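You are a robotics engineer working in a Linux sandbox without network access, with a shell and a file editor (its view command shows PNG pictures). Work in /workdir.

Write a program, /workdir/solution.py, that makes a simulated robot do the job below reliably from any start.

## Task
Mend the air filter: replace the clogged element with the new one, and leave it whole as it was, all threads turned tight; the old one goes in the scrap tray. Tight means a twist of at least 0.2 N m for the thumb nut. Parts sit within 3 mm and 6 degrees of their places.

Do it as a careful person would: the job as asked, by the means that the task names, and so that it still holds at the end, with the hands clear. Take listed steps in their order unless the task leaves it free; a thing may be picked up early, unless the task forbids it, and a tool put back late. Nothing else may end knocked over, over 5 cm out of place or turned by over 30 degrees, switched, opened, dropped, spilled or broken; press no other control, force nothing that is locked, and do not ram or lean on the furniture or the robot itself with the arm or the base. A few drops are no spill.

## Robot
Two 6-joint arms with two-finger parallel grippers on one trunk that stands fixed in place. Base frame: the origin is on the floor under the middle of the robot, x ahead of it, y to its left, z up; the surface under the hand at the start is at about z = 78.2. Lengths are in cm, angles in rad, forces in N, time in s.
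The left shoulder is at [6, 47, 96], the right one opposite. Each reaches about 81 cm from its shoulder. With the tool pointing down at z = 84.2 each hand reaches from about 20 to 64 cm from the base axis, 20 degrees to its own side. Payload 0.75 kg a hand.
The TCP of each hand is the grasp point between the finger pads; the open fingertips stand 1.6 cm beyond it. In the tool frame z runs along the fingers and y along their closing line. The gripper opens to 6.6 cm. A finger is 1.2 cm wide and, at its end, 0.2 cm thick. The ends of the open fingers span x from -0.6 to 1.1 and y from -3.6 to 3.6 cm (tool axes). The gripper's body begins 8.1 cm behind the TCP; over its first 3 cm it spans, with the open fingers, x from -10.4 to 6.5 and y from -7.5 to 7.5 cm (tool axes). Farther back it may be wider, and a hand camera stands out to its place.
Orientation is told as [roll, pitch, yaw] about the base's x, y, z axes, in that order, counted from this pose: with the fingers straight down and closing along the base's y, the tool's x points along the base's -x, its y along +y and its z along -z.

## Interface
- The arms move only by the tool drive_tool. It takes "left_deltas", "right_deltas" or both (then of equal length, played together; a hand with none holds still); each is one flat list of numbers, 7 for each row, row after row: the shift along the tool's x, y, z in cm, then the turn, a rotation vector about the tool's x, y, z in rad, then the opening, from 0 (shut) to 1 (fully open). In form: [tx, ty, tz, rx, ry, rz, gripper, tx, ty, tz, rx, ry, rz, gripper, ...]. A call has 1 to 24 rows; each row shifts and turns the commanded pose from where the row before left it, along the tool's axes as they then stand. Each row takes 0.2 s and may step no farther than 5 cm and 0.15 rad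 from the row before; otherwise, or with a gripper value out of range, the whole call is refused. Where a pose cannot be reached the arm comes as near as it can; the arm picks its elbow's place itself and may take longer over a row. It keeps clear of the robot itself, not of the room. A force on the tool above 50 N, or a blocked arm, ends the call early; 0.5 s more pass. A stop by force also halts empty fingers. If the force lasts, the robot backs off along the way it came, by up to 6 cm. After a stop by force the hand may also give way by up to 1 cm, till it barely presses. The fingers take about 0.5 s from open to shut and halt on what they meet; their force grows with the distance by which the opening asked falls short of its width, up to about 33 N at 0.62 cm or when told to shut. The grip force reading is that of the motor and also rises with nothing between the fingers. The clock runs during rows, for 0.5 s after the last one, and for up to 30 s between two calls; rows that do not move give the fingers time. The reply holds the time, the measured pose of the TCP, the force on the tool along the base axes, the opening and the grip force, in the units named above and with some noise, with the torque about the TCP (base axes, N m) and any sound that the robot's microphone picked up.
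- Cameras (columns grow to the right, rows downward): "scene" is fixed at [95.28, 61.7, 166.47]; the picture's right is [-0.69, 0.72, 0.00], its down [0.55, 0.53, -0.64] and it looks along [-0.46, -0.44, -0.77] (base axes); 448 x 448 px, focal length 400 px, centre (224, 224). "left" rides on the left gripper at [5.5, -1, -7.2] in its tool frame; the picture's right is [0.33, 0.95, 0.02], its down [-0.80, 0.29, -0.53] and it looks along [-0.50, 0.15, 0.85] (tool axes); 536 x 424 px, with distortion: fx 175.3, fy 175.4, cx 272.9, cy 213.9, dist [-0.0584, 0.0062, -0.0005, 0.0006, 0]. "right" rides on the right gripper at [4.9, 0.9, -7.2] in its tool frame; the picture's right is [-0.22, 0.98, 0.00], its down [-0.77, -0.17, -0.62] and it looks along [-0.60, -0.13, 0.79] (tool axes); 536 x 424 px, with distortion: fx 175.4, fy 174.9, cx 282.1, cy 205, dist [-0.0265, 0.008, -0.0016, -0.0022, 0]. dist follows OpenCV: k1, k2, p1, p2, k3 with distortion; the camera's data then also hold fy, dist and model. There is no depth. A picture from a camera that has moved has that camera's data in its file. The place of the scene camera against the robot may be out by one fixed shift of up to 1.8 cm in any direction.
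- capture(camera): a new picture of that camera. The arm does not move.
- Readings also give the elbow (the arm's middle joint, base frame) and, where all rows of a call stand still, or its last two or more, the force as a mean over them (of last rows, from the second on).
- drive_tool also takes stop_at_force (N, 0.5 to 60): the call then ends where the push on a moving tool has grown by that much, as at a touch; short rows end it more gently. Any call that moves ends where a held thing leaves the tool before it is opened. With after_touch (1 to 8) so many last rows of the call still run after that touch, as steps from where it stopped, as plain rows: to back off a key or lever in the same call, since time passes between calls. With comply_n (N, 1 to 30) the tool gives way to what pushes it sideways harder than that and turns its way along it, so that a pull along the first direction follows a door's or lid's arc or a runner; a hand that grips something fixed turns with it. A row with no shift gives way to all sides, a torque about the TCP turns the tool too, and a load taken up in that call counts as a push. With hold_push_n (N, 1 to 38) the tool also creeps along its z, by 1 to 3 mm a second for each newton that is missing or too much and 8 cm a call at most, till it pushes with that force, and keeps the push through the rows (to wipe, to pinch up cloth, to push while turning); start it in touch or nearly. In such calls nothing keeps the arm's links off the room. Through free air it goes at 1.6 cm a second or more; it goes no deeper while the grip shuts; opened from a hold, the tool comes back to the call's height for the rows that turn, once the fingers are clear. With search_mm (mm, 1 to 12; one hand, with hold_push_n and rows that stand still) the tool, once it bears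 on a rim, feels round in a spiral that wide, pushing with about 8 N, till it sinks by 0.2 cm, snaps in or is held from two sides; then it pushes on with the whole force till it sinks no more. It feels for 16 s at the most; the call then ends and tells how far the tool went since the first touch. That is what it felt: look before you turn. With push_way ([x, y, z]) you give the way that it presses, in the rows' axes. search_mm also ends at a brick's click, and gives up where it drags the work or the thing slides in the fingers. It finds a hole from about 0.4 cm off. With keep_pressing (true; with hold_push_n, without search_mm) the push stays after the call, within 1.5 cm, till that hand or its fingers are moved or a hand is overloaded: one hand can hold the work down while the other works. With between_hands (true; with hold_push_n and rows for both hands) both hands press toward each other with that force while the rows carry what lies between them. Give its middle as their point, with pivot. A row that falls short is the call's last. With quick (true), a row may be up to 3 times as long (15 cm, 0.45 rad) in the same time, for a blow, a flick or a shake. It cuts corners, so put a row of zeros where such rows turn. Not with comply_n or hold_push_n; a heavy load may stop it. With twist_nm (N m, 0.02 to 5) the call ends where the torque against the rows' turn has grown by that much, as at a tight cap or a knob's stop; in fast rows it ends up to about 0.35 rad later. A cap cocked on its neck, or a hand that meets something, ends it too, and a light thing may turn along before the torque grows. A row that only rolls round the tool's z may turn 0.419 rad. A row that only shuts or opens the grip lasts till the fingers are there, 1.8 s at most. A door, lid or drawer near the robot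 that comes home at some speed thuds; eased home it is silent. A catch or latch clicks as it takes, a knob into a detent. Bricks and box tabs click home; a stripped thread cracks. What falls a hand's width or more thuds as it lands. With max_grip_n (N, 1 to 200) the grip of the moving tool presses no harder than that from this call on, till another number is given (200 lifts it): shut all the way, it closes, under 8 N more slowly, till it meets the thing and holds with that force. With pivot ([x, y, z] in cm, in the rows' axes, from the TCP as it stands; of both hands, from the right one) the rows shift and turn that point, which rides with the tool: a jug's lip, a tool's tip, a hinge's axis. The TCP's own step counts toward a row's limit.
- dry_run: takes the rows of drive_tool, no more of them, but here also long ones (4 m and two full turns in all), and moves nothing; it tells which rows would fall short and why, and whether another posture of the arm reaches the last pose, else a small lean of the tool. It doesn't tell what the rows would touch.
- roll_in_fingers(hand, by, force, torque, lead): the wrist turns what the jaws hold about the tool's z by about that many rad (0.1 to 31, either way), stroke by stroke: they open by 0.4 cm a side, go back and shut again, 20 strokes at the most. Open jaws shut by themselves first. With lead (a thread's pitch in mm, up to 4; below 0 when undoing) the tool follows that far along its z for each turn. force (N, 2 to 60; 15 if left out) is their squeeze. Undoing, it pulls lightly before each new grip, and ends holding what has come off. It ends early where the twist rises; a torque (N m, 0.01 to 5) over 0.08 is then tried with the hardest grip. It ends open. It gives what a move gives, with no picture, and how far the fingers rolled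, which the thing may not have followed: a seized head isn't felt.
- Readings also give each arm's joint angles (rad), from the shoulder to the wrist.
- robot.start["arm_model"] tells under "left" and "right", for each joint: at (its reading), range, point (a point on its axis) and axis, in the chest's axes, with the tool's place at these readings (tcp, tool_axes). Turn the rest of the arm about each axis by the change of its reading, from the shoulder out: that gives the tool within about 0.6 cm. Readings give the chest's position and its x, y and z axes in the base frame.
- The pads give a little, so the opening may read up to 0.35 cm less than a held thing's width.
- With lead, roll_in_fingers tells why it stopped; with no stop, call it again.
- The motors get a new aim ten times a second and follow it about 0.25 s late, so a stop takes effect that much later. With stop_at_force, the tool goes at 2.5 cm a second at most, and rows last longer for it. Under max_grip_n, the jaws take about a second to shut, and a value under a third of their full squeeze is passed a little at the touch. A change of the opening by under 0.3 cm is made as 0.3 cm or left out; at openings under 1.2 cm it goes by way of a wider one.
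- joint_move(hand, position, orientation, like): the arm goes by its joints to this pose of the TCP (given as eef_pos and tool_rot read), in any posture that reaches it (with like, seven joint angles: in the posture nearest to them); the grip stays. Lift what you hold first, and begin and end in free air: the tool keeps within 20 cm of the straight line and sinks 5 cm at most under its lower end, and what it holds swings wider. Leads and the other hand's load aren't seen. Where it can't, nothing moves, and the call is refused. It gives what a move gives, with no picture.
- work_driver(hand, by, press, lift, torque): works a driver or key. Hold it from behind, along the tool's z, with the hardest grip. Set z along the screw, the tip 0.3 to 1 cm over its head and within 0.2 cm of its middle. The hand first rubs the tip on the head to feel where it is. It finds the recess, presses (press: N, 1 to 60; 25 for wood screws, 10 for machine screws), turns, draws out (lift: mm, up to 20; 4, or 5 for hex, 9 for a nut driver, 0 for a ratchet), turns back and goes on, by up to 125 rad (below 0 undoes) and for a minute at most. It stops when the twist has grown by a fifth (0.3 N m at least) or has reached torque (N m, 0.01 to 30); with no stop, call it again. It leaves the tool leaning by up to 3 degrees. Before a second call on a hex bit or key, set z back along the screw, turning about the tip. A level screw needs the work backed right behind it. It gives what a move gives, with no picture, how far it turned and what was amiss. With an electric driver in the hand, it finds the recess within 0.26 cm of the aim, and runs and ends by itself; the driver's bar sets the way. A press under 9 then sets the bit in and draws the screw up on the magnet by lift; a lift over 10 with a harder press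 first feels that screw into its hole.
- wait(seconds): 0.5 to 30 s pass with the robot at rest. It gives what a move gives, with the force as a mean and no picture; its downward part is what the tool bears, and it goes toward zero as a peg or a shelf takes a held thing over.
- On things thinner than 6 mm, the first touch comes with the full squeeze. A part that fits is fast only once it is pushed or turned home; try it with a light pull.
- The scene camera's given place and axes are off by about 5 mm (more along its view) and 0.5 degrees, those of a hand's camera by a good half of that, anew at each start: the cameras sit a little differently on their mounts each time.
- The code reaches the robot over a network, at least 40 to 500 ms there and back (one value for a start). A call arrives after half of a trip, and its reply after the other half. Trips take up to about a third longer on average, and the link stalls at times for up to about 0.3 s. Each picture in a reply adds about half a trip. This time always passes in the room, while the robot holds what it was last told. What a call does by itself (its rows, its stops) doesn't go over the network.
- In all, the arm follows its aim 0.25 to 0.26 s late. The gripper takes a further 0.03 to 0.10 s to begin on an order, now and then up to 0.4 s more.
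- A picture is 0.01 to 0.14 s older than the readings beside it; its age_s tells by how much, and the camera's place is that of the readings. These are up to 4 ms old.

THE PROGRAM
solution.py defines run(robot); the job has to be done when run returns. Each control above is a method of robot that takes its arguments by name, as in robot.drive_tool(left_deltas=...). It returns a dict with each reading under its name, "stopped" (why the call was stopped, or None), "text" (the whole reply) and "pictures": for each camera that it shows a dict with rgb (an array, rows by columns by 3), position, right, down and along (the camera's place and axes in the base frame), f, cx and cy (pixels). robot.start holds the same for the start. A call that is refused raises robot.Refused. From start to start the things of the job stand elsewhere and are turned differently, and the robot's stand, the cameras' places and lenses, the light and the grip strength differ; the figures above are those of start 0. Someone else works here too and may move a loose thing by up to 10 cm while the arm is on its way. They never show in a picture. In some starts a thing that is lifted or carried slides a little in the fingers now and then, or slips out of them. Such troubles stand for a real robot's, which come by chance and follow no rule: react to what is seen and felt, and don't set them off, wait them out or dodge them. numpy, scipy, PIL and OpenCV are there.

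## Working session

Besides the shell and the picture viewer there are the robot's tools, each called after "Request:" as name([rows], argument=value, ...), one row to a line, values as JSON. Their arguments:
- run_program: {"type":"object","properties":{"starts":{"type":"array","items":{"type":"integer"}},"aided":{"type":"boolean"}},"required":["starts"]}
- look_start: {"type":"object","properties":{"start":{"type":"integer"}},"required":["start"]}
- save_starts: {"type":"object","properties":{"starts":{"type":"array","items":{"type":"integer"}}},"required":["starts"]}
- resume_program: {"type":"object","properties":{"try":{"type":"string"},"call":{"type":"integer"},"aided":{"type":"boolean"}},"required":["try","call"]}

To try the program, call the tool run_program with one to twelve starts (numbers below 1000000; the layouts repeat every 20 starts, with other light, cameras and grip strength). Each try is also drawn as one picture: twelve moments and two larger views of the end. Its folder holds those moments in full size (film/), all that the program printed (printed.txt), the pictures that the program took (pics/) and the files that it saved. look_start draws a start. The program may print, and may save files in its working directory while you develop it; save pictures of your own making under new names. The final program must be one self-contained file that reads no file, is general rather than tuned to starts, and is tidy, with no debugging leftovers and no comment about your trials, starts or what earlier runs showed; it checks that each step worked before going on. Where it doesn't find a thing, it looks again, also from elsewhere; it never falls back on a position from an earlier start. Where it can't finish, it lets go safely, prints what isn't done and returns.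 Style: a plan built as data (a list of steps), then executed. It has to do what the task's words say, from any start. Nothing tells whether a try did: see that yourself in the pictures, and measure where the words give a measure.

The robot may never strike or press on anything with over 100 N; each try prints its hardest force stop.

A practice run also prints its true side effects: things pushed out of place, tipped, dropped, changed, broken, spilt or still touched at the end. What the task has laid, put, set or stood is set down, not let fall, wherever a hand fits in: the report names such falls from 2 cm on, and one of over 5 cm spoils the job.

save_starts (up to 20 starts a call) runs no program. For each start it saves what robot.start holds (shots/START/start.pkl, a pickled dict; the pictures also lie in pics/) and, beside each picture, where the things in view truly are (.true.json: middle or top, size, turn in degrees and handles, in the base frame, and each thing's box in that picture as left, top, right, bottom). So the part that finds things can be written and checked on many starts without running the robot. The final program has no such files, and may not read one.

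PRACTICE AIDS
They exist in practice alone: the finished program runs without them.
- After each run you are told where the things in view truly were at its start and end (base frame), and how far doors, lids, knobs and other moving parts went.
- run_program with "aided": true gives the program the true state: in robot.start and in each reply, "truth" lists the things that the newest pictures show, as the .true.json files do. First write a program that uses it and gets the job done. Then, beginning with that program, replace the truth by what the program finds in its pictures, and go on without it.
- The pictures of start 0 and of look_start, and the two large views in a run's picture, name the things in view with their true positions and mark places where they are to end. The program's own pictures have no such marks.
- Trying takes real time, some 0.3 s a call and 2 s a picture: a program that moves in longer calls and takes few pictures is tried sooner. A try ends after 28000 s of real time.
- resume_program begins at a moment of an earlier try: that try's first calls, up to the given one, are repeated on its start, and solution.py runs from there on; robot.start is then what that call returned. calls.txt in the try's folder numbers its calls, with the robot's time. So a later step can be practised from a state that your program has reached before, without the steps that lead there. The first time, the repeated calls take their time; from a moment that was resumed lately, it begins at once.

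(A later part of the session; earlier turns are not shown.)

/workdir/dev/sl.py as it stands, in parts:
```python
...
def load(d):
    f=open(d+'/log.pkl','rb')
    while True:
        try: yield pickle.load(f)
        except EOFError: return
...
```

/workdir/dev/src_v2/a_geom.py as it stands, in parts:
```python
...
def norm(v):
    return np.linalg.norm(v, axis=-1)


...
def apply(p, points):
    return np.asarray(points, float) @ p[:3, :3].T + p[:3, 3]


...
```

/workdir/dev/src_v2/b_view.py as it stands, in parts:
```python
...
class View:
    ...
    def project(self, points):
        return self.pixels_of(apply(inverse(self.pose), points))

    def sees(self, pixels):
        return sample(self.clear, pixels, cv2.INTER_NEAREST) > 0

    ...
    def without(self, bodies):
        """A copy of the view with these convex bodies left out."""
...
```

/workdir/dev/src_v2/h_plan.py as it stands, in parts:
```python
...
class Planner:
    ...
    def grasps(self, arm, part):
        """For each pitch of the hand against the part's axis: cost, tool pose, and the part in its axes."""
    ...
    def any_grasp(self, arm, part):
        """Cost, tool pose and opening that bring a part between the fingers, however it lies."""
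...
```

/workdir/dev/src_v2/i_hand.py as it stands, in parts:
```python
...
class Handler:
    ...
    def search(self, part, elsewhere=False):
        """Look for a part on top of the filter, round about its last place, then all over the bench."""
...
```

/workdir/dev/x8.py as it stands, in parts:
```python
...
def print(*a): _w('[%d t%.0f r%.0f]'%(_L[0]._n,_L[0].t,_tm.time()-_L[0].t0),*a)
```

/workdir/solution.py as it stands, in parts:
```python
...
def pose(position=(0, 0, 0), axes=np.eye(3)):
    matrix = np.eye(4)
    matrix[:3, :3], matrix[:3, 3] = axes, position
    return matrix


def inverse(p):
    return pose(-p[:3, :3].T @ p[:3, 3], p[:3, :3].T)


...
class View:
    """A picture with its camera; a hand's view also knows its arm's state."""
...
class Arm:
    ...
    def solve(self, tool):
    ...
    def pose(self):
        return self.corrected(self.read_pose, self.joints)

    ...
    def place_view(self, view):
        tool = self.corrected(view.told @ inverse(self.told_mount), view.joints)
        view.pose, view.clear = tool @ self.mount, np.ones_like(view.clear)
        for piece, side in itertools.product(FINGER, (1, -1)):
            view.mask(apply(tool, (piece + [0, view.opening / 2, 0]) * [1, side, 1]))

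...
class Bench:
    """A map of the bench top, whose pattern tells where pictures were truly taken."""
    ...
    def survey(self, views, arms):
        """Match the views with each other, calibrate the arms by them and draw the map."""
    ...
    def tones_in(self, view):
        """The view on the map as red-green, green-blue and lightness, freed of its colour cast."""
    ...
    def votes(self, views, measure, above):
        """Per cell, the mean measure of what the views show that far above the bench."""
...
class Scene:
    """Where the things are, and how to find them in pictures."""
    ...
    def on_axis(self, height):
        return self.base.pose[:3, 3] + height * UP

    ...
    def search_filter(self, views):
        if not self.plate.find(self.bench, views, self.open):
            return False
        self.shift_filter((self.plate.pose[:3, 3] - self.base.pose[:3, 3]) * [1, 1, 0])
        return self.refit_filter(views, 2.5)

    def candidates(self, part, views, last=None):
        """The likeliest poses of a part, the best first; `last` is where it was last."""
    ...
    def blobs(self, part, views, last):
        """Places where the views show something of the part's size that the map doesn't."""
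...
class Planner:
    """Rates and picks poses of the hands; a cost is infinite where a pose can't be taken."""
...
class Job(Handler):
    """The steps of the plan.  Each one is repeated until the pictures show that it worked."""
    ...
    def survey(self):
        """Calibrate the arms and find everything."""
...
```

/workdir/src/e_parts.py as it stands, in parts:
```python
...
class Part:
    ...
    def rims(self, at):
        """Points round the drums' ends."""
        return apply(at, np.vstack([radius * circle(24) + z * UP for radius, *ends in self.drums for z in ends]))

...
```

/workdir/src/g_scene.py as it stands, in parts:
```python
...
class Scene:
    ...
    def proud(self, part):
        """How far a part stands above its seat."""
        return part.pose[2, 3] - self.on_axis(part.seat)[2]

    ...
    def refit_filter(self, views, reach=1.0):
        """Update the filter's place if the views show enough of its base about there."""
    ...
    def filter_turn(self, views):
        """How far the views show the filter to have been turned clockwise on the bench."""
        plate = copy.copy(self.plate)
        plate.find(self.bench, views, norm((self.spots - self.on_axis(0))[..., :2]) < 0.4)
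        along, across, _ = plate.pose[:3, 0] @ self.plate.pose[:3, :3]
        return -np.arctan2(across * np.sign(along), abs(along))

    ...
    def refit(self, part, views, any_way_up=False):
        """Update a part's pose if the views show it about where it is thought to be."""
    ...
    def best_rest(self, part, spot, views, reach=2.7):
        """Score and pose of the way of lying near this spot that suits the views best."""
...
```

Request:
run_program(starts=[204,207,208,212,213,217,206,209])

```text
start 204: the program ran to its end; ended at 1178 s after 868 calls; force stops 0; side effects: none; picture: runs/044_start204/film.png
truly, at the start (base frame, cm): air filter base middle [43.6, 1.6, 84.3], turned -127.0 degrees; new element middle [37.8, 23.5, 81.5], turned -38.0 degrees; element retainer middle [43.6, 1.6, 87.8], turned -127.0 degrees; filter bowl middle [43.6, 1.6, 85.6], turned -127.0 degrees; thumb nut middle [43.6, 1.6, 89.8], turned -127.0 degrees; clogged element middle [43.6, 1.6, 84.5], turned -127.0 degrees; scrap top [52.0, -17.4, 78.6], turned -101.0 degrees; spares board middle [42.5, 24.0, 78.6], turned -43.0 degrees; scrap tray middle [52.0, -17.4, 79.7], turned -101.0 degrees; used cotton swab middle [64.1, 21.3, 78.4], turned -79.0 degrees; air hose middle [67.2, 11.9, 79.1]; airbrush needle stop middle [66.7, -27.9, 78.8], turned to 0.0 degrees (shut 0.0, open 360.0)
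truly, at the end (base frame, cm): air filter base middle [42.7, 1.9, 84.3], turned -132.0 degrees; new element middle [42.7, 1.8, 84.5], turned 55.0 degrees; element retainer middle [42.7, 1.9, 87.8], turned 171.0 degrees; filter bowl middle [42.7, 1.8, 85.6], turned -96.0 degrees; thumb nut middle [42.7, 1.9, 89.8], turned -1.0 degrees; clogged element middle [52.0, -17.2, 81.1], turned -158.0 degrees; scrap top [52.0, -17.4, 78.6], turned -101.0 degrees; air filter leaflet middle [42.8, 56.3, 92.1], turned -81.0 degrees; spares board middle [42.5, 24.0, 78.6], turned -43.0 degrees
truly, parts that move: airbrush needle stop turns from 0 (shut) to 360 (open) degrees: 0 at the start, 0 to 0 on the way, 0 at the end; airbrush air button slides from 0 (shut) to 2 (open) mm: -0 at the start, -0 to -0 on the way, -0 at the end
find the filter, the new element and the tray
unscrew the thumb nut
  the filter tips rather than slides
  the left arm stopped: stopped in row 6 (left hand): the held thing left the tool; the commanded pose is now the measured one
  the filter tips rather than slides
lay the thumb nut aside
lay the bowl aside
lay the retainer aside
put the clogged element in the scrap tray
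fit the new element
fit the retainer
fit the bowl
  the bowl is not where it was
put the thumb nut on
tighten the thumb nut
  the filter tips rather than slides
  twisted with 0.42 N m
leave the filter in its place
take the hands clear
The filter is mended.

start 207: the program ran to its end; ended at 871 s after 685 calls; force stops 0; side effects: none; picture: runs/044_start207/film.png
truly, at the start (base frame, cm): air filter base middle [47.9, 5.2, 83.4], turned -78.0 degrees; new element middle [58.1, 25.4, 80.6], turned -155.0 degrees; element retainer middle [47.9, 5.2, 87.1], turned -78.0 degrees; filter bowl middle [47.9, 5.2, 84.8], turned -78.0 degrees; thumb nut middle [47.9, 5.2, 89.4], turned 27.0 degrees; clogged element middle [47.9, 5.2, 83.7], turned -78.0 degrees; scrap top [48.3, -22.5, 77.5], turned -100.0 degrees; spares board middle [59.9, 27.2, 77.6], turned -103.0 degrees; scrap tray middle [48.3, -22.5, 78.6], turned -100.0 degrees
truly, at the end (base frame, cm): air filter base middle [45.5, 7.1, 83.4], turned -86.0 degrees; new element middle [45.5, 7.1, 83.7], turned 153.0 degrees; element retainer middle [45.4, 7.1, 87.1], turned -134.0 degrees; filter bowl middle [45.5, 7.0, 84.8], turned -115.0 degrees; thumb nut middle [45.5, 7.1, 89.2], turned 161.0 degrees; clogged element middle [48.6, -22.2, 80.1], turned -2.0 degrees; scrap top [48.3, -22.5, 77.5], turned -100.0 degrees; scrap tray middle [48.3, -22.5, 78.6], turned -100.0 degrees
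truly, parts that move: airbrush needle stop turns from 0 (shut) to 360 (open) degrees: 0 at the start, 0 to 0 on the way, 0 at the end; airbrush air button slides from 0 (shut) to 2 (open) mm: -0 at the start, -0 to -0 on the way, -0 at the end; airbrush paint lever turns from 0 (shut) to 22 (open) degrees: -0 at the start, -0 to -0 on the way, -0 at the end
find the filter, the new element and the tray
unscrew the thumb nut
lay the thumb nut aside
lay the bowl aside
lay the retainer aside
put the clogged element in the scrap tray
fit the new element
fit the retainer
fit the bowl
put the thumb nut on
tighten the thumb nut
  twisted with 0.37 N m
leave the filter in its place
take the hands clear
The filter is mended.

start 208: the program ran to its end; ended at 1002 s after 789 calls; force stops 0; side effects: none; picture: runs/044_start208/film.png
truly, at the start (base frame, cm): air filter base middle [47.1, 6.1, 84.1], turned -116.0 degrees; new element middle [45.5, 25.2, 81.4], turned -108.0 degrees; element retainer middle [47.1, 6.1, 87.7], turned -116.0 degrees; filter bowl middle [47.1, 6.1, 85.5], turned -116.0 degrees; thumb nut middle [47.1, 6.1, 90.0], turned 160.0 degrees; clogged element middle [47.1, 6.1, 84.4], turned -116.0 degrees; scrap top [40.0, -15.1, 78.3], turned -65.0 degrees; scrap tray middle [40.0, -15.1, 79.4], turned -65.0 degrees; spares board middle [45.9, 24.6, 78.4], turned -96.0 degrees; airbrush needle stop middle [57.1, -31.8, 78.5], turned to 0.0 degrees (shut 0.0, open 360.0); used cotton swab middle [63.1, 17.1, 78.2], turned -89.0 degrees; airbrush middle [56.1, -38.2, 78.8], turned -86.0 degrees; air hose middle [64.9, 7.6, 78.8]
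truly, at the end (base frame, cm): air filter base middle [44.7, 7.5, 84.1], turned -116.0 degrees; new element middle [44.7, 7.6, 84.4], turned 54.0 degrees; element retainer middle [44.7, 7.6, 87.7], turned 59.0 degrees; filter bowl middle [44.7, 7.5, 85.4], turned -88.0 degrees; thumb nut middle [44.7, 7.5, 89.8], turned -29.0 degrees; clogged element middle [39.8, -15.3, 80.9], turned -79.0 degrees; scrap top [40.2, -14.9, 78.3], turned -65.0 degrees; air filter leaflet middle [40.9, 56.3, 92.2], turned -92.0 degrees; spares board middle [45.9, 24.6, 78.4], turned -96.0 degrees; scrap tray middle [40.2, -14.9, 79.4], turned -65.0 degrees; cleaning pot lid middle [59.1, -50.8, 83.6], turned -87.0 degrees; airbrush middle [56.1, -38.2, 78.8], turned -86.0 degrees
truly, parts that move: airbrush needle stop turns from 0 (shut) to 360 (open) degrees: 0 at the start, 0 to 0 on the way, 0 at the end; airbrush air button slides from 0 (shut) to 2 (open) mm: -0 at the start, -0 to -0 on the way, -0 at the end
find the filter, the new element and the tray
unscrew the thumb nut
lay the thumb nut aside
lay the bowl aside
lay the retainer aside
put the clogged element in the scrap tray
fit the new element
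fit the retainer
fit the bowl
  the bowl does not go over the stud
put the thumb nut on
tighten the thumb nut
  twisted with 0.43 N m
leave the filter in its place
take the hands clear
The filter is mended.

start 212: the program ran to its end; ended at 823 s after 651 calls; force stops 0; side effects: none; picture: runs/044_start212/film.png
truly, at the start (base frame, cm): air filter base middle [42.5, 1.5, 83.8], turned -117.0 degrees; new element middle [45.4, 30.2, 81.0], turned 35.0 degrees; element retainer middle [42.5, 1.5, 87.5], turned -117.0 degrees; filter bowl middle [42.5, 1.5, 85.2], turned -117.0 degrees; thumb nut middle [42.5, 1.5, 89.6], turned -117.0 degrees; clogged element middle [42.5, 1.5, 84.1], turned -117.0 degrees; scrap top [50.8, -15.1, 77.9], turned -80.0 degrees; scrap tray middle [50.8, -15.1, 79.1], turned -80.0 degrees; spares board middle [43.3, 28.7, 78.0], turned -101.0 degrees; airbrush needle stop middle [65.4, -21.8, 78.1], turned to 0.0 degrees (shut 0.0, open 360.0); airbrush middle [65.2, -28.3, 78.4], turned -80.0 degrees
truly, at the end (base frame, cm): air filter base middle [39.2, 1.9, 83.8], turned -143.0 degrees; new element middle [39.2, 1.9, 84.1], turned -41.0 degrees; element retainer middle [39.2, 2.0, 87.5], turned -127.0 degrees; filter bowl middle [39.2, 1.9, 85.2], turned -166.0 degrees; thumb nut middle [39.2, 1.9, 89.6], turned 160.0 degrees; clogged element middle [50.9, -15.3, 80.5], turned -164.0 degrees; scrap top [50.9, -15.0, 77.9], turned -80.0 degrees; spares board middle [43.3, 28.7, 78.0], turned -101.0 degrees; air filter leaflet middle [47.8, 63.7, 91.4], turned -87.0 degrees
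truly, parts that move: airbrush needle stop turns from 0 (shut) to 360 (open) degrees: 0 at the start, 0 to 0 on the way, 0 at the end; airbrush air button slides from 0 (shut) to 2 (open) mm: -0 at the start, -0 to -0 on the way, -0 at the end
find the filter, the new element and the tray
unscrew the thumb nut
  the filter tips rather than slides
lay the thumb nut aside
lay the bowl aside
lay the retainer aside
put the clogged element in the scrap tray
fit the new element
fit the retainer
fit the bowl
put the thumb nut on
tighten the thumb nut
  the filter tips rather than slides
  twisted with 0.40 N m
leave the filter in its place
take the hands clear
The filter is mended.

start 213: the program ran to its end; ended at 1103 s after 730 calls; force stops 0; side effects: none; picture: runs/044_start213/film.png
truly, at the start (base frame, cm): air filter base middle [44.3, 3.4, 84.7], turned -112.0 degrees; new element middle [47.6, 24.3, 82.1], turned -74.0 degrees; element retainer middle [44.3, 3.4, 88.2], turned -112.0 degrees; filter bowl middle [44.3, 3.4, 86.0], turned -112.0 degrees; thumb nut middle [44.3, 3.4, 90.5], turned -56.0 degrees; clogged element middle [44.3, 3.4, 85.0], turned -112.0 degrees; scrap top [40.6, -27.2, 79.1], turned -94.0 degrees; spares board middle [47.4, 22.1, 79.2], turned -79.0 degrees; scrap tray middle [40.6, -27.2, 80.2], turned -94.0 degrees; air filter leaflet middle [49.9, 53.2, 92.2], turned -93.0 degrees; used cotton swab middle [68.0, 17.2, 78.9], turned -89.0 degrees; mixing cup middle [64.8, 37.6, 80.8], turned -139.0 degrees; air hose middle [69.3, 7.5, 79.6]
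truly, at the end (base frame, cm): air filter base middle [45.1, 4.0, 84.7], turned 82.0 degrees; new element middle [45.1, 4.0, 85.0], turned 169.0 degrees; element retainer middle [45.1, 4.0, 88.2], turned 92.0 degrees; filter bowl middle [45.1, 4.0, 86.0], turned -89.0 degrees; thumb nut middle [45.1, 4.0, 90.2], turned 81.0 degrees; clogged element middle [40.7, -27.7, 81.6], turned 94.0 degrees; scrap top [40.6, -27.2, 79.1], turned -94.0 degrees; scrap tray middle [40.6, -27.2, 80.2], turned -94.0 degrees; air filter leaflet middle [49.9, 53.2, 92.2], turned -93.0 degrees; spares board middle [47.4, 22.1, 79.2], turned -79.0 degrees
truly, parts that move: airbrush needle stop turns from 0 (shut) to 360 (open) degrees: 0 at the start, 0 to 0 on the way, 0 at the end; airbrush air button slides from 0 (shut) to 2 (open) mm: -0 at the start, -0 to -0 on the way, -0 at the end
find the filter, the new element and the tray
unscrew the thumb nut
  the thumb nut is not where it was
lay the thumb nut aside
lay the bowl aside
lay the retainer aside
put the clogged element in the scrap tray
fit the new element
fit the retainer
fit the bowl
put the thumb nut on
tighten the thumb nut
  twisted with 0.44 N m
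leave the filter in its place
take the hands clear
The filter is mended.

start 217: the program ran to its end; ended at 1187 s after 715 calls; force stops 0; side effects: none; picture: runs/044_start217/film.png
truly, at the start (base frame, cm): air filter base middle [44.6, -3.4, 84.8], turned -48.0 degrees; new element middle [42.2, 20.4, 81.5], turned -15.0 degrees; element retainer middle [44.6, -3.4, 88.5], turned -48.0 degrees; filter bowl middle [44.6, -3.4, 86.2], turned -48.0 degrees; thumb nut middle [44.6, -3.4, 90.7], turned -68.0 degrees; clogged element middle [44.6, -3.4, 85.1], turned -48.0 degrees; scrap top [35.5, -28.3, 78.9], turned -93.0 degrees; scrap tray middle [35.5, -28.3, 80.0], turned -93.0 degrees; spares board middle [47.7, 13.4, 79.0], turned -101.0 degrees; airbrush needle stop middle [60.7, -38.5, 79.1], turned to 0.0 degrees (shut 0.0, open 360.0); airbrush middle [59.9, -45.0, 79.4], turned -86.0 degrees
truly, at the end (base frame, cm): air filter base middle [43.2, -5.0, 84.8], turned -50.0 degrees; new element middle [43.2, -5.0, 85.1], turned -141.0 degrees; element retainer middle [43.2, -4.9, 88.5], turned -175.0 degrees; filter bowl middle [43.2, -5.0, 86.2], turned -39.0 degrees; thumb nut middle [43.2, -5.0, 90.6], turned -143.0 degrees; clogged element middle [35.7, -28.3, 81.5], turned 82.0 degrees; scrap top [35.5, -28.3, 78.9], turned -93.0 degrees; air filter leaflet middle [42.9, 46.7, 91.1], turned -91.0 degrees; scrap tray middle [35.5, -28.3, 80.0], turned -93.0 degrees
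truly, parts that move: airbrush needle stop turns from 0 (shut) to 360 (open) degrees: 0 at the start, 0 to 0 on the way, 0 at the end; airbrush air button slides from 0 (shut) to 2 (open) mm: -0 at the start, -0 to -0 on the way, -0 at the end
find the filter, the new element and the tray
unscrew the thumb nut
lay the thumb nut aside
lay the bowl aside
lay the retainer aside
put the clogged element in the scrap tray
fit the new element
fit the retainer
fit the bowl
put the thumb nut on
tighten the thumb nut
  twisted with 0.44 N m
leave the filter in its place
take the hands clear
The filter is mended.

start 206: the program ran to its end; ended at 763 s after 595 calls; force stops 0; side effects: none; picture: runs/044_start206/film.png
truly, at the start (base frame, cm): air filter base middle [46.5, 6.6, 84.5], turned -63.0 degrees; new element middle [48.4, 24.0, 81.8], turned -82.0 degrees; element retainer middle [46.5, 6.6, 88.1], turned -63.0 degrees; filter bowl middle [46.5, 6.6, 85.8], turned -63.0 degrees; thumb nut middle [46.5, 6.6, 90.2], turned -63.0 degrees; clogged element middle [46.5, 6.6, 84.8], turned -63.0 degrees; scrap top [49.2, -16.4, 78.7], turned -77.0 degrees; spares board middle [48.4, 22.9, 78.8], turned -86.0 degrees; scrap tray middle [49.2, -16.4, 79.7], turned -77.0 degrees; air filter leaflet middle [41.3, 58.1, 92.4], turned -79.0 degrees; used cotton swab middle [67.9, 28.1, 78.5], turned -77.0 degrees; air hose middle [72.0, 19.2, 79.1]
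truly, at the end (base frame, cm): air filter base middle [45.6, 7.3, 84.5], turned -62.0 degrees; new element middle [45.6, 7.3, 84.8], turned -147.0 degrees; thumb nut middle [38.3, 17.3, 79.0], turned 179.0 degrees; clogged element middle [49.7, -16.2, 81.2], turned -106.0 degrees; scrap top [49.3, -16.4, 78.7], turned -77.0 degrees; air filter leaflet middle [41.3, 58.1, 92.4], turned -79.0 degrees; spares board middle [48.4, 22.9, 78.8], turned -86.0 degrees; scrap tray middle [49.3, -16.4, 79.7], turned -77.0 degrees
truly, parts that move: airbrush needle stop turns from 0 (shut) to 360 (open) degrees: 0 at the start, 0 to 0 on the way, 0 at the end; airbrush air button slides from 0 (shut) to 2 (open) mm: -0 at the start, -0 to -0 on the way, -0 at the end
find the filter, the new element and the tray
unscrew the thumb nut
lay the thumb nut aside
  the thumb nut slipped out of the fingers
  the thumb nut slipped out of the fingers
lay the bowl aside
lay the retainer aside
put the clogged element in the scrap tray
fit the new element
fit the retainer
  the retainer slipped out of the fingers
Stopped: the retainer is nowhere to be seen. Not done: fit the retainer; fit the bowl; put the thumb nut on; tighten the thumb nut; leave the filter in its place; take the hands clear

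start 209: the program ran to its end; ended at 1038 s after 649 calls; force stops 0; side effects: none; picture: runs/044_start209/film.png
truly, at the start (base frame, cm): air filter base middle [49.6, -11.7, 84.9], turned -117.0 degrees; new element middle [43.9, 13.2, 82.1], turned -108.0 degrees; element retainer middle [49.6, -11.7, 88.4], turned -117.0 degrees; filter bowl middle [49.6, -11.7, 86.2], turned -117.0 degrees; thumb nut middle [49.6, -11.7, 90.6], turned -177.0 degrees; clogged element middle [49.6, -11.7, 85.1], turned -117.0 degrees; scrap top [46.0, -32.7, 79.1], turned -89.0 degrees; scrap tray middle [46.0, -32.7, 80.2], turned -89.0 degrees; spares board middle [43.3, 15.3, 79.2], turned -115.0 degrees; airbrush needle stop middle [63.2, -36.9, 79.3], turned to 0.0 degrees (shut 0.0, open 360.0); airbrush middle [62.6, -43.3, 79.6], turned -84.0 degrees; nozzle cap middle [76.5, -41.3, 92.8], turned -90.0 degrees; cleaning pot lid middle [68.8, -54.2, 84.4], turned -73.0 degrees; detail brush middle [70.3, -44.6, 79.0], turned 169.0 degrees; filter cap middle [71.7, -53.8, 86.4], turned -73.0 degrees; round squeeze bottle middle [76.5, -41.3, 85.2], turned -90.0 degrees
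truly, at the end (base frame, cm): air filter base middle [48.6, -12.7, 84.9], turned -103.0 degrees; new element middle [48.6, -12.7, 85.1], turned -55.0 degrees; element retainer middle [48.6, -12.7, 88.4], turned 40.0 degrees; filter bowl middle [48.6, -12.7, 86.2], turned -34.0 degrees; thumb nut middle [48.6, -12.7, 90.5], turned -105.0 degrees; clogged element middle [46.1, -32.9, 81.7], turned 122.0 degrees; scrap top [46.0, -32.7, 79.1], turned -89.0 degrees; air filter leaflet middle [44.0, 46.7, 92.7], turned -85.0 degrees; scrap tray middle [46.0, -32.7, 80.2], turned -89.0 degrees; spares board middle [43.3, 15.3, 79.2], turned -115.0 degrees
truly, parts that move: airbrush needle stop turns from 0 (shut) to 360 (open) degrees: 0 at the start, 0 to 0 on the way, 0 at the end; airbrush air button slides from 0 (shut) to 2 (open) mm: -0 at the start, -0 to -0 on the way, -0 at the end; airbrush paint lever turns from 0 (shut) to 22 (open) degrees: -0 at the start, -0 to -0 on the way, -0 at the end
find the filter, the new element and the tray
unscrew the thumb nut
lay the thumb nut aside
lay the bowl aside
lay the retainer aside
put the clogged element in the scrap tray
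fit the new element
fit the retainer
fit the bowl
put the thumb nut on
tighten the thumb nut
  twisted with 0.49 N m
leave the filter in its place
take the hands clear
The filter is mended.
```

View /workdir/runs/044_start206/film.png

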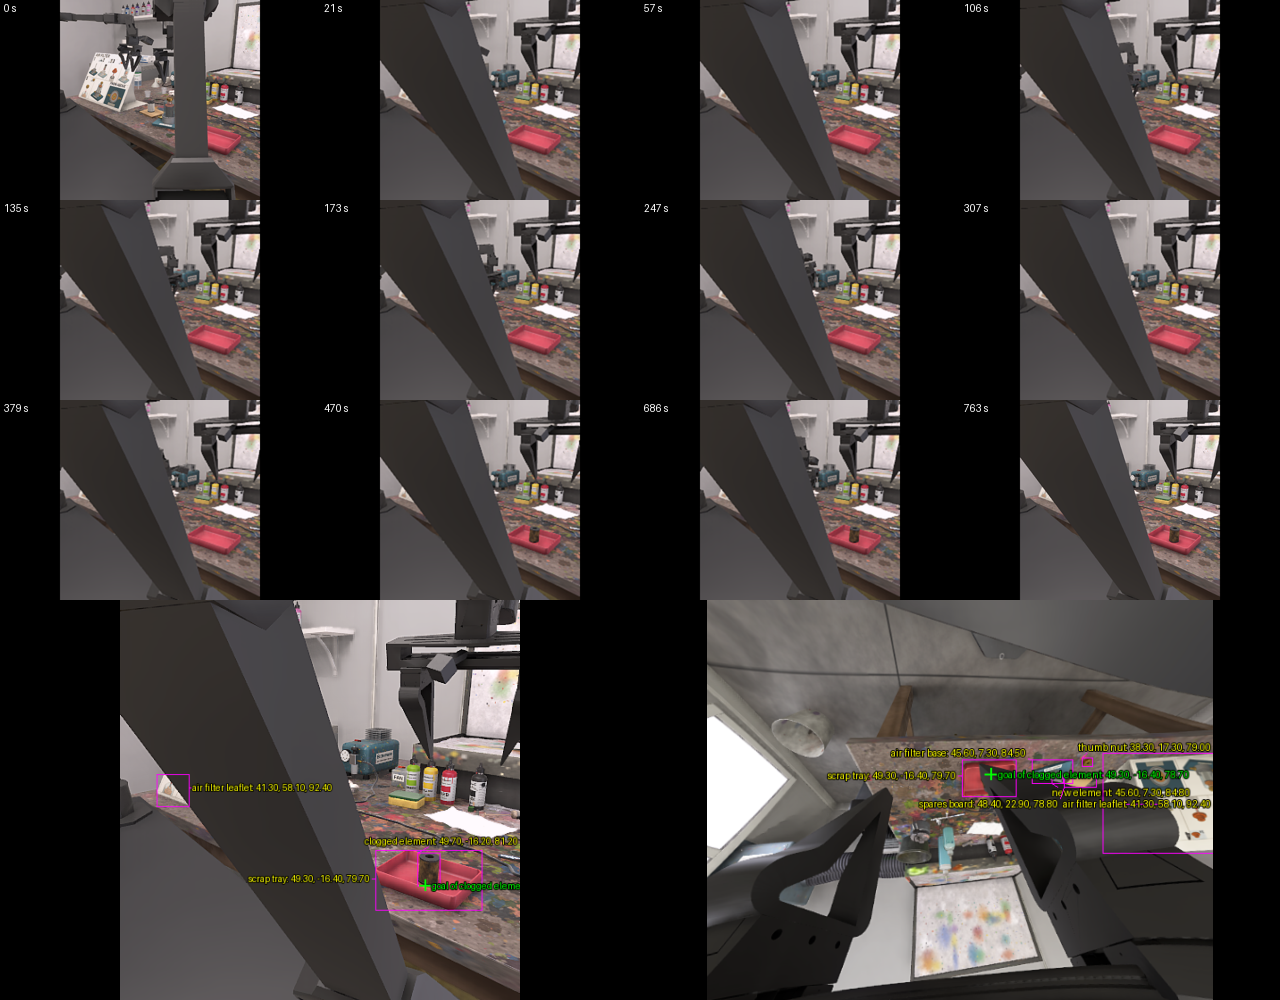

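View /workdir/runs/044_start213/film.png

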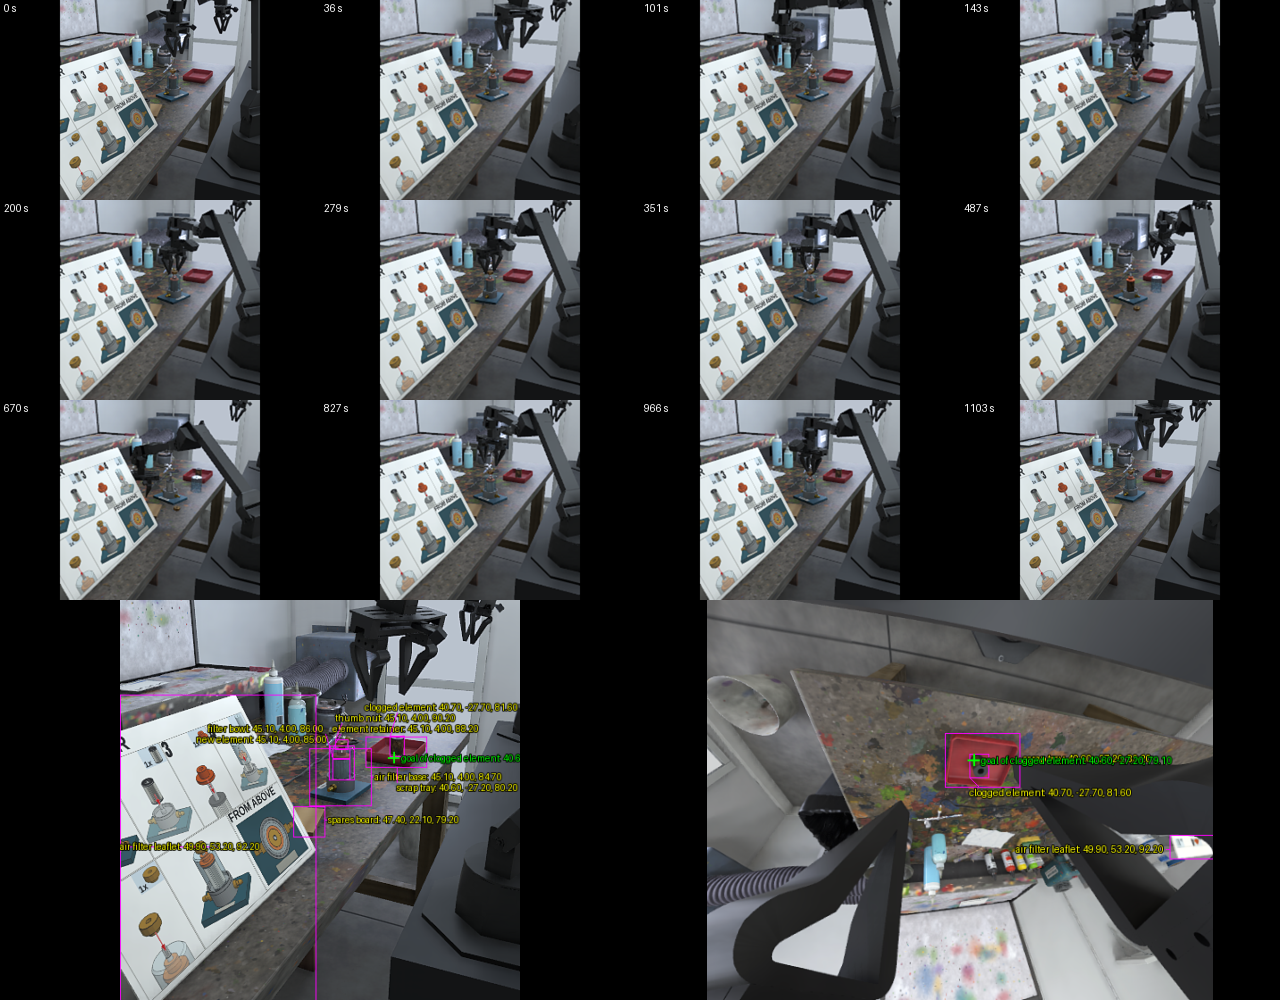

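```bash
cd /workdir && cat > dev/pp.py <<'EOF'
import sys,glob,os
from PIL import Image,ImageDraw
def caps(d):
    fs=sorted((f for f in glob.glob('runs/%s/pics/*.png'%d) if not os.path.basename(f).startswith('000')),key=lambda f:int(os.path.basename(f).split('_')[0]))
    cs=[l.split() for l in open('runs/%s/calls.txt'%d) if 'capture' in l]
    return [(int(c[0]),float(c[1]),f) for c,f in zip(cs,fs)],len(fs),len(cs)
if __name__=='__main__':
    C,a,b=caps(sys.argv[1]);print(a,b)
    want=[int(x) for x in sys.argv[3:]]
    if not want: print(' '.join('%d@%d'%c[:2] for c in C if c[0]>int(sys.argv[2])));sys.exit()
    sel=[min(C,key=lambda c:abs(c[0]-w)) for w in want]
    W,H=400,316;im=Image.new('RGB',(W*3,H*((len(sel)+2)//3)))
    for i,c in enumerate(sel):
        t=Image.open(c[2]).convert('RGB').resize((W,H));ImageDraw.Draw(t).text((4,4),'%d %.0fs'%c[:2],fill='yellow');im.paste(t,(W*(i%3),H*(i//3)))
    im.save(sys.argv[2])
EOF
python dev/pp.py 044_start206 400; python dev/pp.py 044_start213 60 | cut -c1-260
```

```text
147 147
410@515 413@518 417@525 423@532 425@534 432@542 435@545 438@547 441@551 444@553 447@557 450@561 453@564 456@567 459@570 465@602 468@605 471@607 474@610 477@613 480@616 483@619 486@622 489@625 493@629 496@631 499@634 502@636 505@639 508@643 511@645 514@649 517@651 522@687 527@693 530@697 535@703 542@712 545@714 548@717 551@719 554@722 557@725 560@728 563@731 566@734 570@738 573@741 576@743 579@746 582@748 585@752 588@755 591@758 594@761
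148 148
62@104 67@111 70@114 73@119 76@122 90@144 93@148 97@154 112@175 114@179 126@195 128@200 146@224 148@229 154@237 157@241 160@244 163@248 166@251 169@255 172@258 175@263 178@265 181@269 185@274 202@297 204@302 214@316 216@320 225@332 227@337 239@353 241@358 250@
```

```bash
cd /workdir && python dev/pp.py 044_start206 pics/s206.png 425 432 441 522 527 535
```

```text
147 147
```

View /workdir/pics/s206.png

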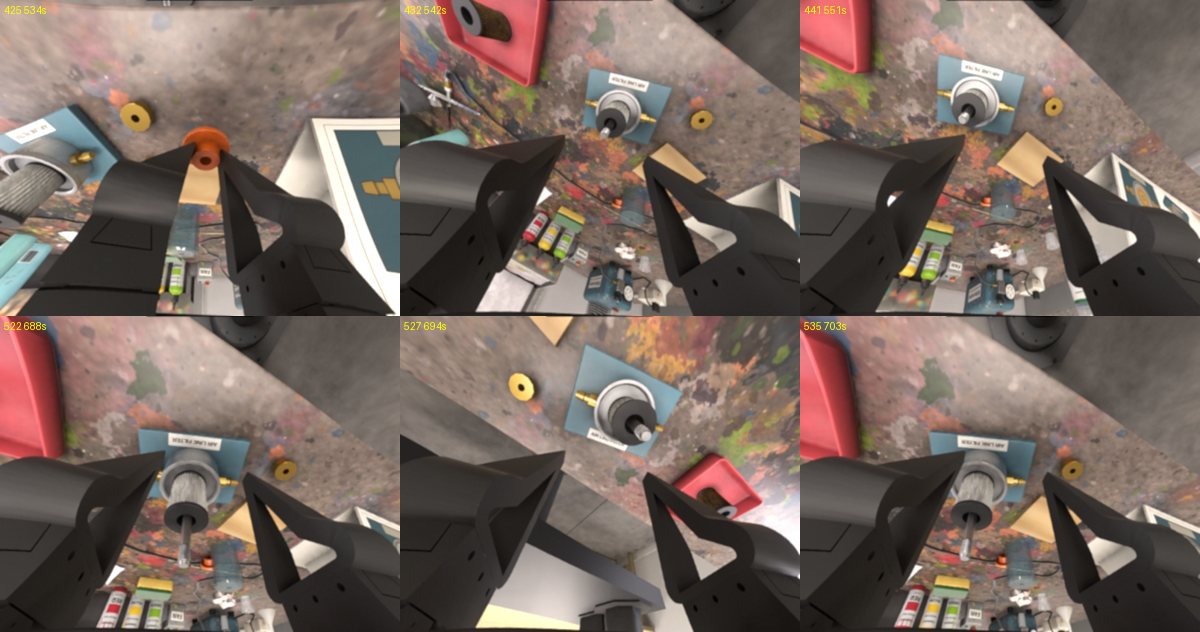

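Request:
save_starts(starts=[206,213])

```text
shots/206: start.pkl, pics/000_scene.true.json, pics/000_right.true.json, pics/000_left.true.json
shots/213: start.pkl, pics/000_scene.true.json, pics/000_right.true.json, pics/000_left.true.json
```

```bash
cd /workdir && cat > dev/rp.py <<'EOF'
# offline replay of an unlogged (final build) run from its pics/: joints come from IK
import sys,json,pickle,numpy as np
sys.path[:0]=['/workdir','/workdir/dev']
from PIL import Image
import solution as S
from pp import caps
np.set_printoptions(precision=2,suppress=True,linewidth=200)
class R: pass
def view(j,f):
    p=json.load(open(f[:-3]+'json'));p['rgb']=np.array(Image.open(f).convert('RGB'))
    a=j.arms['right' in f];v=S.View(p);v.tool=v.told@S.inverse(a.told_mount)
    v.arm,v.joints,v.opening=a,a.solve(v.tool),6.6;a.place_view(v);return v
def job(d):
    r=R();r.start=pickle.load(open('shots/%s/start.pkl'%d.split('start')[1],'rb'))
    j=S.Job(r);C=caps(d)[0];n=0
    while 'left' in C[n][2]: n+=1
    vs=[view(j,c[2]) for c in C[:2*n]]
    b=S.Bench();b.survey(vs,j.arms);j.scene=S.Scene(b,vs);j.planner=S.Planner(j.scene)
    return j,C,vs
def views(j,C,a,b): return [view(j,c[2]) for c in C if a<=c[0]<=b]
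EOF
cat > dev/r206.py <<'EOF'
from rp import *
import cv2
j,C,vs=job('044_start206');sc=j.scene;P=sc.parts;b=sc.bench
V=views(j,C,465,517);sc.search_filter(V)
for n in('retainer','bowl','thumb nut','clogged element'): P[n].pose=None
P['new element'].pose=S.pose(sc.on_axis(P['new element'].seat))
for n in('thumb nut','clogged element','bowl'):
    c=sc.candidates(P[n],V);P[n].pose=c[0] if c else None;print(n,c and c[0][:3,3])
r=P['retainer'];print([s for s in sc.blobs(r,V,None)]);print([c[:3,3] for c in sc.candidates(r,V,sc.on_axis(0))])
vo=b.votes(V,b.changed,1.3);cov=sum(b.tones_in(v)[1] for v in V)
t=b.tones;L=t[...,2];g=L+(t[...,1]-t[...,0])/3;rgb=np.clip(np.exp(np.dstack([g+t[...,0],g,g-t[...,1]]))*110,0,255)
im=np.hstack([rgb,np.dstack([vo*255,sc.top*90,cov*20])]).clip(0,255).astype(np.uint8)[100:800];Image.fromarray(im).save('pics/m206.png')
j.robot=None
for a in j.arms:a.robot=None
pickle.dump(j,open('dev/j206.pkl','wb'))
EOF
python dev/r206.py
```

```text
thumb nut [38.19 17.13 78.28]
clogged element [ 49.58 -16.36  78.62]
bowl [58.44 24.12 78.19]
[array([ 49.62, -16.12,  79.67]), array([38.12, 17.  , 79.67]), array([48.5 , 23.5 , 79.67]), array([59.75, 26.25, 79.67]), array([63.5 , 23.38, 79.67]), array([ 51.12, -18.75,  79.67]), array([50.5 , 27.75, 79.67]), array([56.75, 45.62, 79.67])]
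[array([40.77,  5.79, 79.93]), array([39.65,  6.67, 80.66])]
```

View /workdir/pics/m206.png

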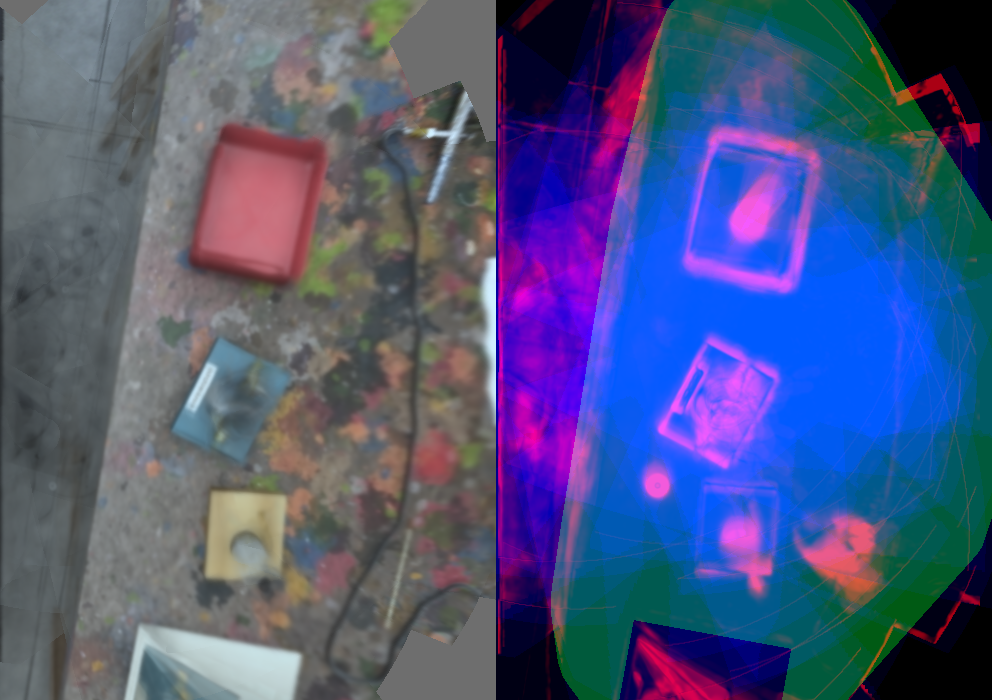

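```bash
cd /workdir && cat > dev/r206b.py <<'EOF'
from rp import *
j=pickle.load(open('dev/j206.pkl','rb'));C=caps('044_start206')[0];sc=j.scene;P=sc.parts;r=P['retainer']
for a,b in((441,450),(465,517)):
    V=views(j,C,a,b)
    known=[o for o in P.values() if o is not r and o.pose is not None]
    for tag,kn in(('masked',known),('glass open',[o for o in known if not o.glassy])):
        bodies=[x for o in kn for x in o.rims(o.pose).reshape(len(o.drums),-1,3)]
        W=[v.without(bodies) for v in V]
        B=list(sc.blobs(r,W,sc.on_axis(0)));print(a,tag,len(V),' '.join('%.0f,%.0f'%tuple(s[:2]) for s in B))
        spot=np.array([63.5,23.4,79.6])
        near=sorted((v for v in W if v.sees(v.project(spot[None]))[0]),key=lambda v:S.norm(v.eye-spot))[:6]
        s,f=sc.best_rest(r,spot,near);print('   ',len(near),'%.2f'%s,f[:3,3],f[:3,2])
r.pose=f
for a in j.arms: print(a.name,sorted(round(g[0],1) for g in j.planner.grasps(a,r))[:4],j.planner.any_grasp(a,r)[0])
EOF
python dev/r206b.py
```

```text
441 masked 4 40,8 31,9 45,14 39,10 42,4 49,23 49,2 43,12
    2 0.55 [61.94 22.49 80.11] [0.63 0.77 0.02]
441 glass open 4 40,8 31,9 45,14 39,10 42,4 49,23 49,2 43,12
    2 0.47 [66.78 24.48 80.16] [-0.59 -0.15 -0.8 ]
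465 masked 18 50,4 48,23 40,7 45,14 39,10 43,2 50,28 43,12
    4 0.47 [62.17 22.48 79.93] [0.5  0.86 0.07]
465 glass open 18 50,4 48,23 40,7 45,14 39,10 43,2 60,26 50,28
    6 0.24 [66.8  24.88 80.26] [-0.69  0.02 -0.73]
left [np.float64(4.5)] 3.8056123493449396
right [] inf
```

```bash
cd /workdir && python dev/pp.py 044_start213 pics/s213.png 97 114 128 148 185 204 && cat > dev/r213.py <<'EOF'
from rp import *
j,C,vs=job('044_start213');sc=j.scene
V=views(j,C,90,93);sc.search_filter(V);sc.refit(sc.nut,V);print(sc.on_axis(0),sc.proud(sc.nut))
for a,b in((112,114),(126,128),(146,148),(154,157),(202,204),(214,216)):
    V=views(j,C,a,b)
    for v in V: v.opening=5.2;v.arm.place_view(v)
    sc.refit_filter(V,2.5)
    print(a,sc.refit(sc.nut,V),sc.on_axis(0),'proud %.2f'%sc.proud(sc.nut),'turn %.0f'%np.degrees(sc.filter_turn(V)),'tip over bowl',[round(S.apply(v.pose@S.inverse(v.arm.mount),1.6*S.UP)[2]-sc.on_axis(sc.nut.seat)[2],2) for v in V])
EOF
python dev/r213.py; sed -n 97,148p runs/044_start213/calls.txt | awk '{printf "%s:%.1f%s ",$1,$2-p,($4=="capture"?"C":""); p=$2}'
```

```text
148 148
[42.72  5.23 78.85] 0.19535675766830707
112 True [42.65  5.36 78.85] proud 0.25 turn 0 tip over bowl [np.float64(0.25), np.float64(0.22)]
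126 True [42.66  5.36 78.85] proud 0.34 turn 0 tip over bowl [np.float64(0.42), np.float64(0.61)]
146 False [42.66  5.36 78.85] proud 0.34 turn -42 tip over bowl [np.float64(-0.06), np.float64(-0.18)]
154 False [42.66  5.36 78.85] proud 0.34 turn -38 tip over bowl [np.float64(4.53), np.float64(4.74)]
202 False [42.66  5.36 78.85] proud 0.34 turn 85 tip over bowl [np.float64(-0.08), np.float64(-0.1)]
214 False [42.66  5.36 78.85] proud 0.34 turn 85 tip over bowl [np.float64(0.97), np.float64(1.0)]
97:154.4C 98:1.4 99:1.7 100:1.4 101:1.2 102:1.6 103:1.2 104:1.2 105:1.2 106:1.2 107:1.3 108:1.2 109:3.4 110:1.2 111:1.2 112:0.2C 113:3.9 114:0.3C 115:1.6 116:1.2 117:1.2 118:1.2 119:1.2 120:1.4 121:1.6 122:1.2 123:3.4 124:1.2 125:1.2 126:0.2C 127:4.0 128:0.3C 129:1.5 130:1.1 131:1.2 132:1.3 133:1.1 134:1.2 135:1.2 136:1.2 137:1.3 138:1.2 139:1.7 140:1.4 141:1.6 142:1.4 143:3.5 144:1.3 145:1.1 146:0.3C 147:4.0 148:0.3C 
```

View /workdir/pics/s213.png

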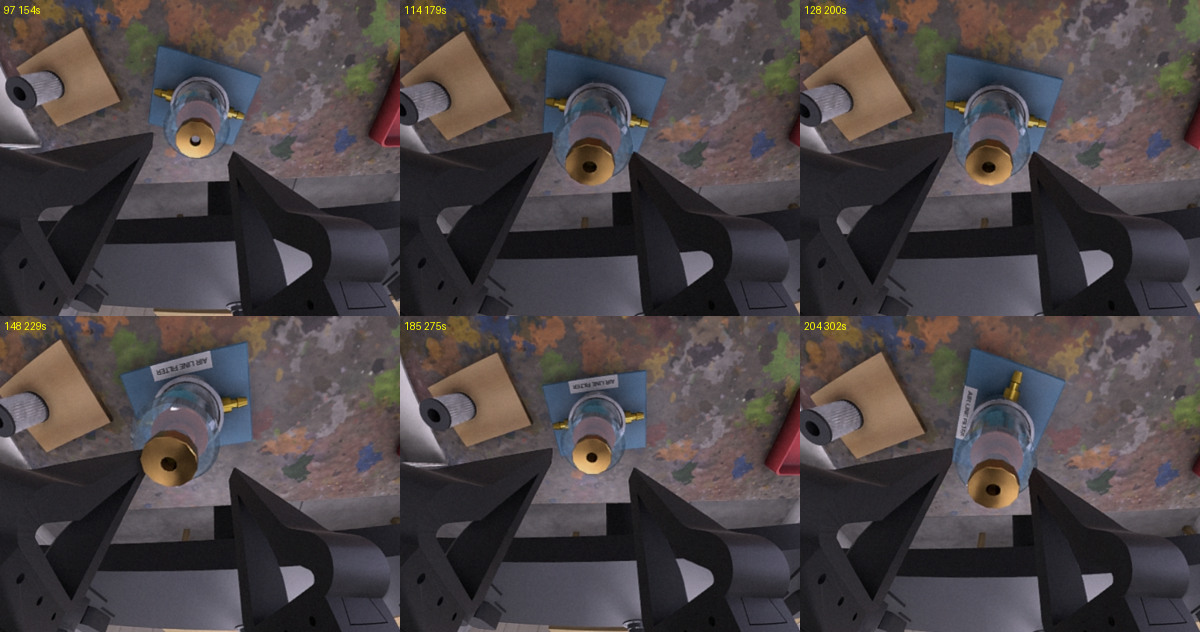

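```bash
cd /workdir && cat > dev/tw.py <<'EOF'
import pickle,numpy as np,sys,re,glob
def load(d):
    f=open(d+'/log.pkl','rb')
    while True:
        try: yield pickle.load(f)
        except Exception: return
for d in sorted(x for p in sys.argv[1:] for x in glob.glob('runs/'+p+'*')):
    try: T=open(d+'/notes.txt').read();a=int(re.search(r'\[(\d+) [^\]]*\] unscrew',T).group(1));open(d+'/log.pkl')
    except Exception: continue
    out=[]
    for n,name,kw,r in load(d):
        if n<a or name!='drive_tool' or 'refused' in r: continue
        h='left' if 'left_deltas' in kw else 'right';rows=np.reshape(kw[h+'_deltas'],(-1,7));ang=rows[:,5].sum()
        if abs(ang)>0.15: out.append('%s%.1f:%.2f'%('o' if rows[-1,6]>.1 else 'g',abs(ang),abs(r[h+'_moment'][2])))
        if len(out)>8: break
    print(d[5:],' '.join(out))
EOF
python dev/tw.py 039 027 | head -14
```

```text
027_start58 g0.8:0.09 g4.5:0.03 o5.3:0.07 g5.3:0.07 o5.3:0.05 g5.3:0.07 o5.3:0.04 g5.3:0.05 o5.3:0.07
027_start59 g0.8:0.08 g4.5:0.15 o5.3:0.04 g5.3:0.07 o5.3:0.07 g5.3:0.10 o5.3:0.07 g5.3:0.11 o5.3:0.09
027_start60 g0.8:0.10 g4.5:0.09 o5.3:0.07 g0.8:0.13 g4.5:0.09 o5.3:0.05 g5.3:0.10 o5.3:0.06 g5.3:0.07
027_start61 g0.9:0.11 g4.5:0.10 o5.3:0.05 g0.8:0.04 g4.5:0.07 o5.3:0.06 g5.3:0.09 o5.3:0.05 g5.3:0.09
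027_start67 g0.8:0.12 g4.5:0.12 o5.3:0.07 g5.3:0.12 o5.3:0.05 g5.3:0.12 o5.3:0.06 g5.3:0.14 o5.3:0.07
027_start68 g0.8:0.12 g4.5:0.11 o5.3:0.07 g5.3:0.09 o5.3:0.08 g5.3:0.10 o5.3:0.08 g5.3:0.12 o5.3:0.06
027_start69 g0.8:0.12 g4.5:0.10 o5.3:0.08 g0.8:0.10 g4.5:0.07 o5.3:0.10 g5.3:0.10 o5.3:0.08 g5.3:0.11
027_start70 g0.8:0.11 g4.5:0.13 o5.3:0.07 g5.3:0.06 o5.3:0.11 g5.3:0.12 o5.3:0.10 g5.3:0.08 o5.3:0.09
027_start74 g0.9:0.11 g4.5:0.10 o5.3:0.08 g0.8:0.16 g4.5:0.05 o5.3:0.06 g5.3:0.10 o5.3:0.10 g5.3:0.11
027_start76 g0.8:0.09 g4.5:0.11 o5.3:0.03 g0.8:0.07 g4.5:0.10 o5.3:0.05 g5.3:0.04 o5.3:0.05 g5.3:0.06
027_start77 g0.8:0.15 g4.5:0.10 o5.3:0.07 g0.8:0.10 g4.5:0.07 o5.3:0.13 g5.3:0.08 o5.3:0.08 g5.3:0.13
039_start112 g0.8:0.07 g4.5:0.07 o5.3:0.06 g0.8:0.09 g4.5:0.09 o5.3:0.06 g5.3:0.08 o5.3:0.04 g5.3:0.13
039_start124 g0.8:0.10 g4.5:0.07 o5.3:0.10 g0.8:0.23 g4.5:0.08 o5.3:0.08 g5.3:0.11 o5.3:0.08 g5.3:0.13
039_start127 g0.8:0.14 g4.5:0.06 o5.3:0.08 g0.8:0.12 g4.5:0.09 o5.3:0.06 g5.3:0.08 o5.3:0.06 g5.3:0.12
```

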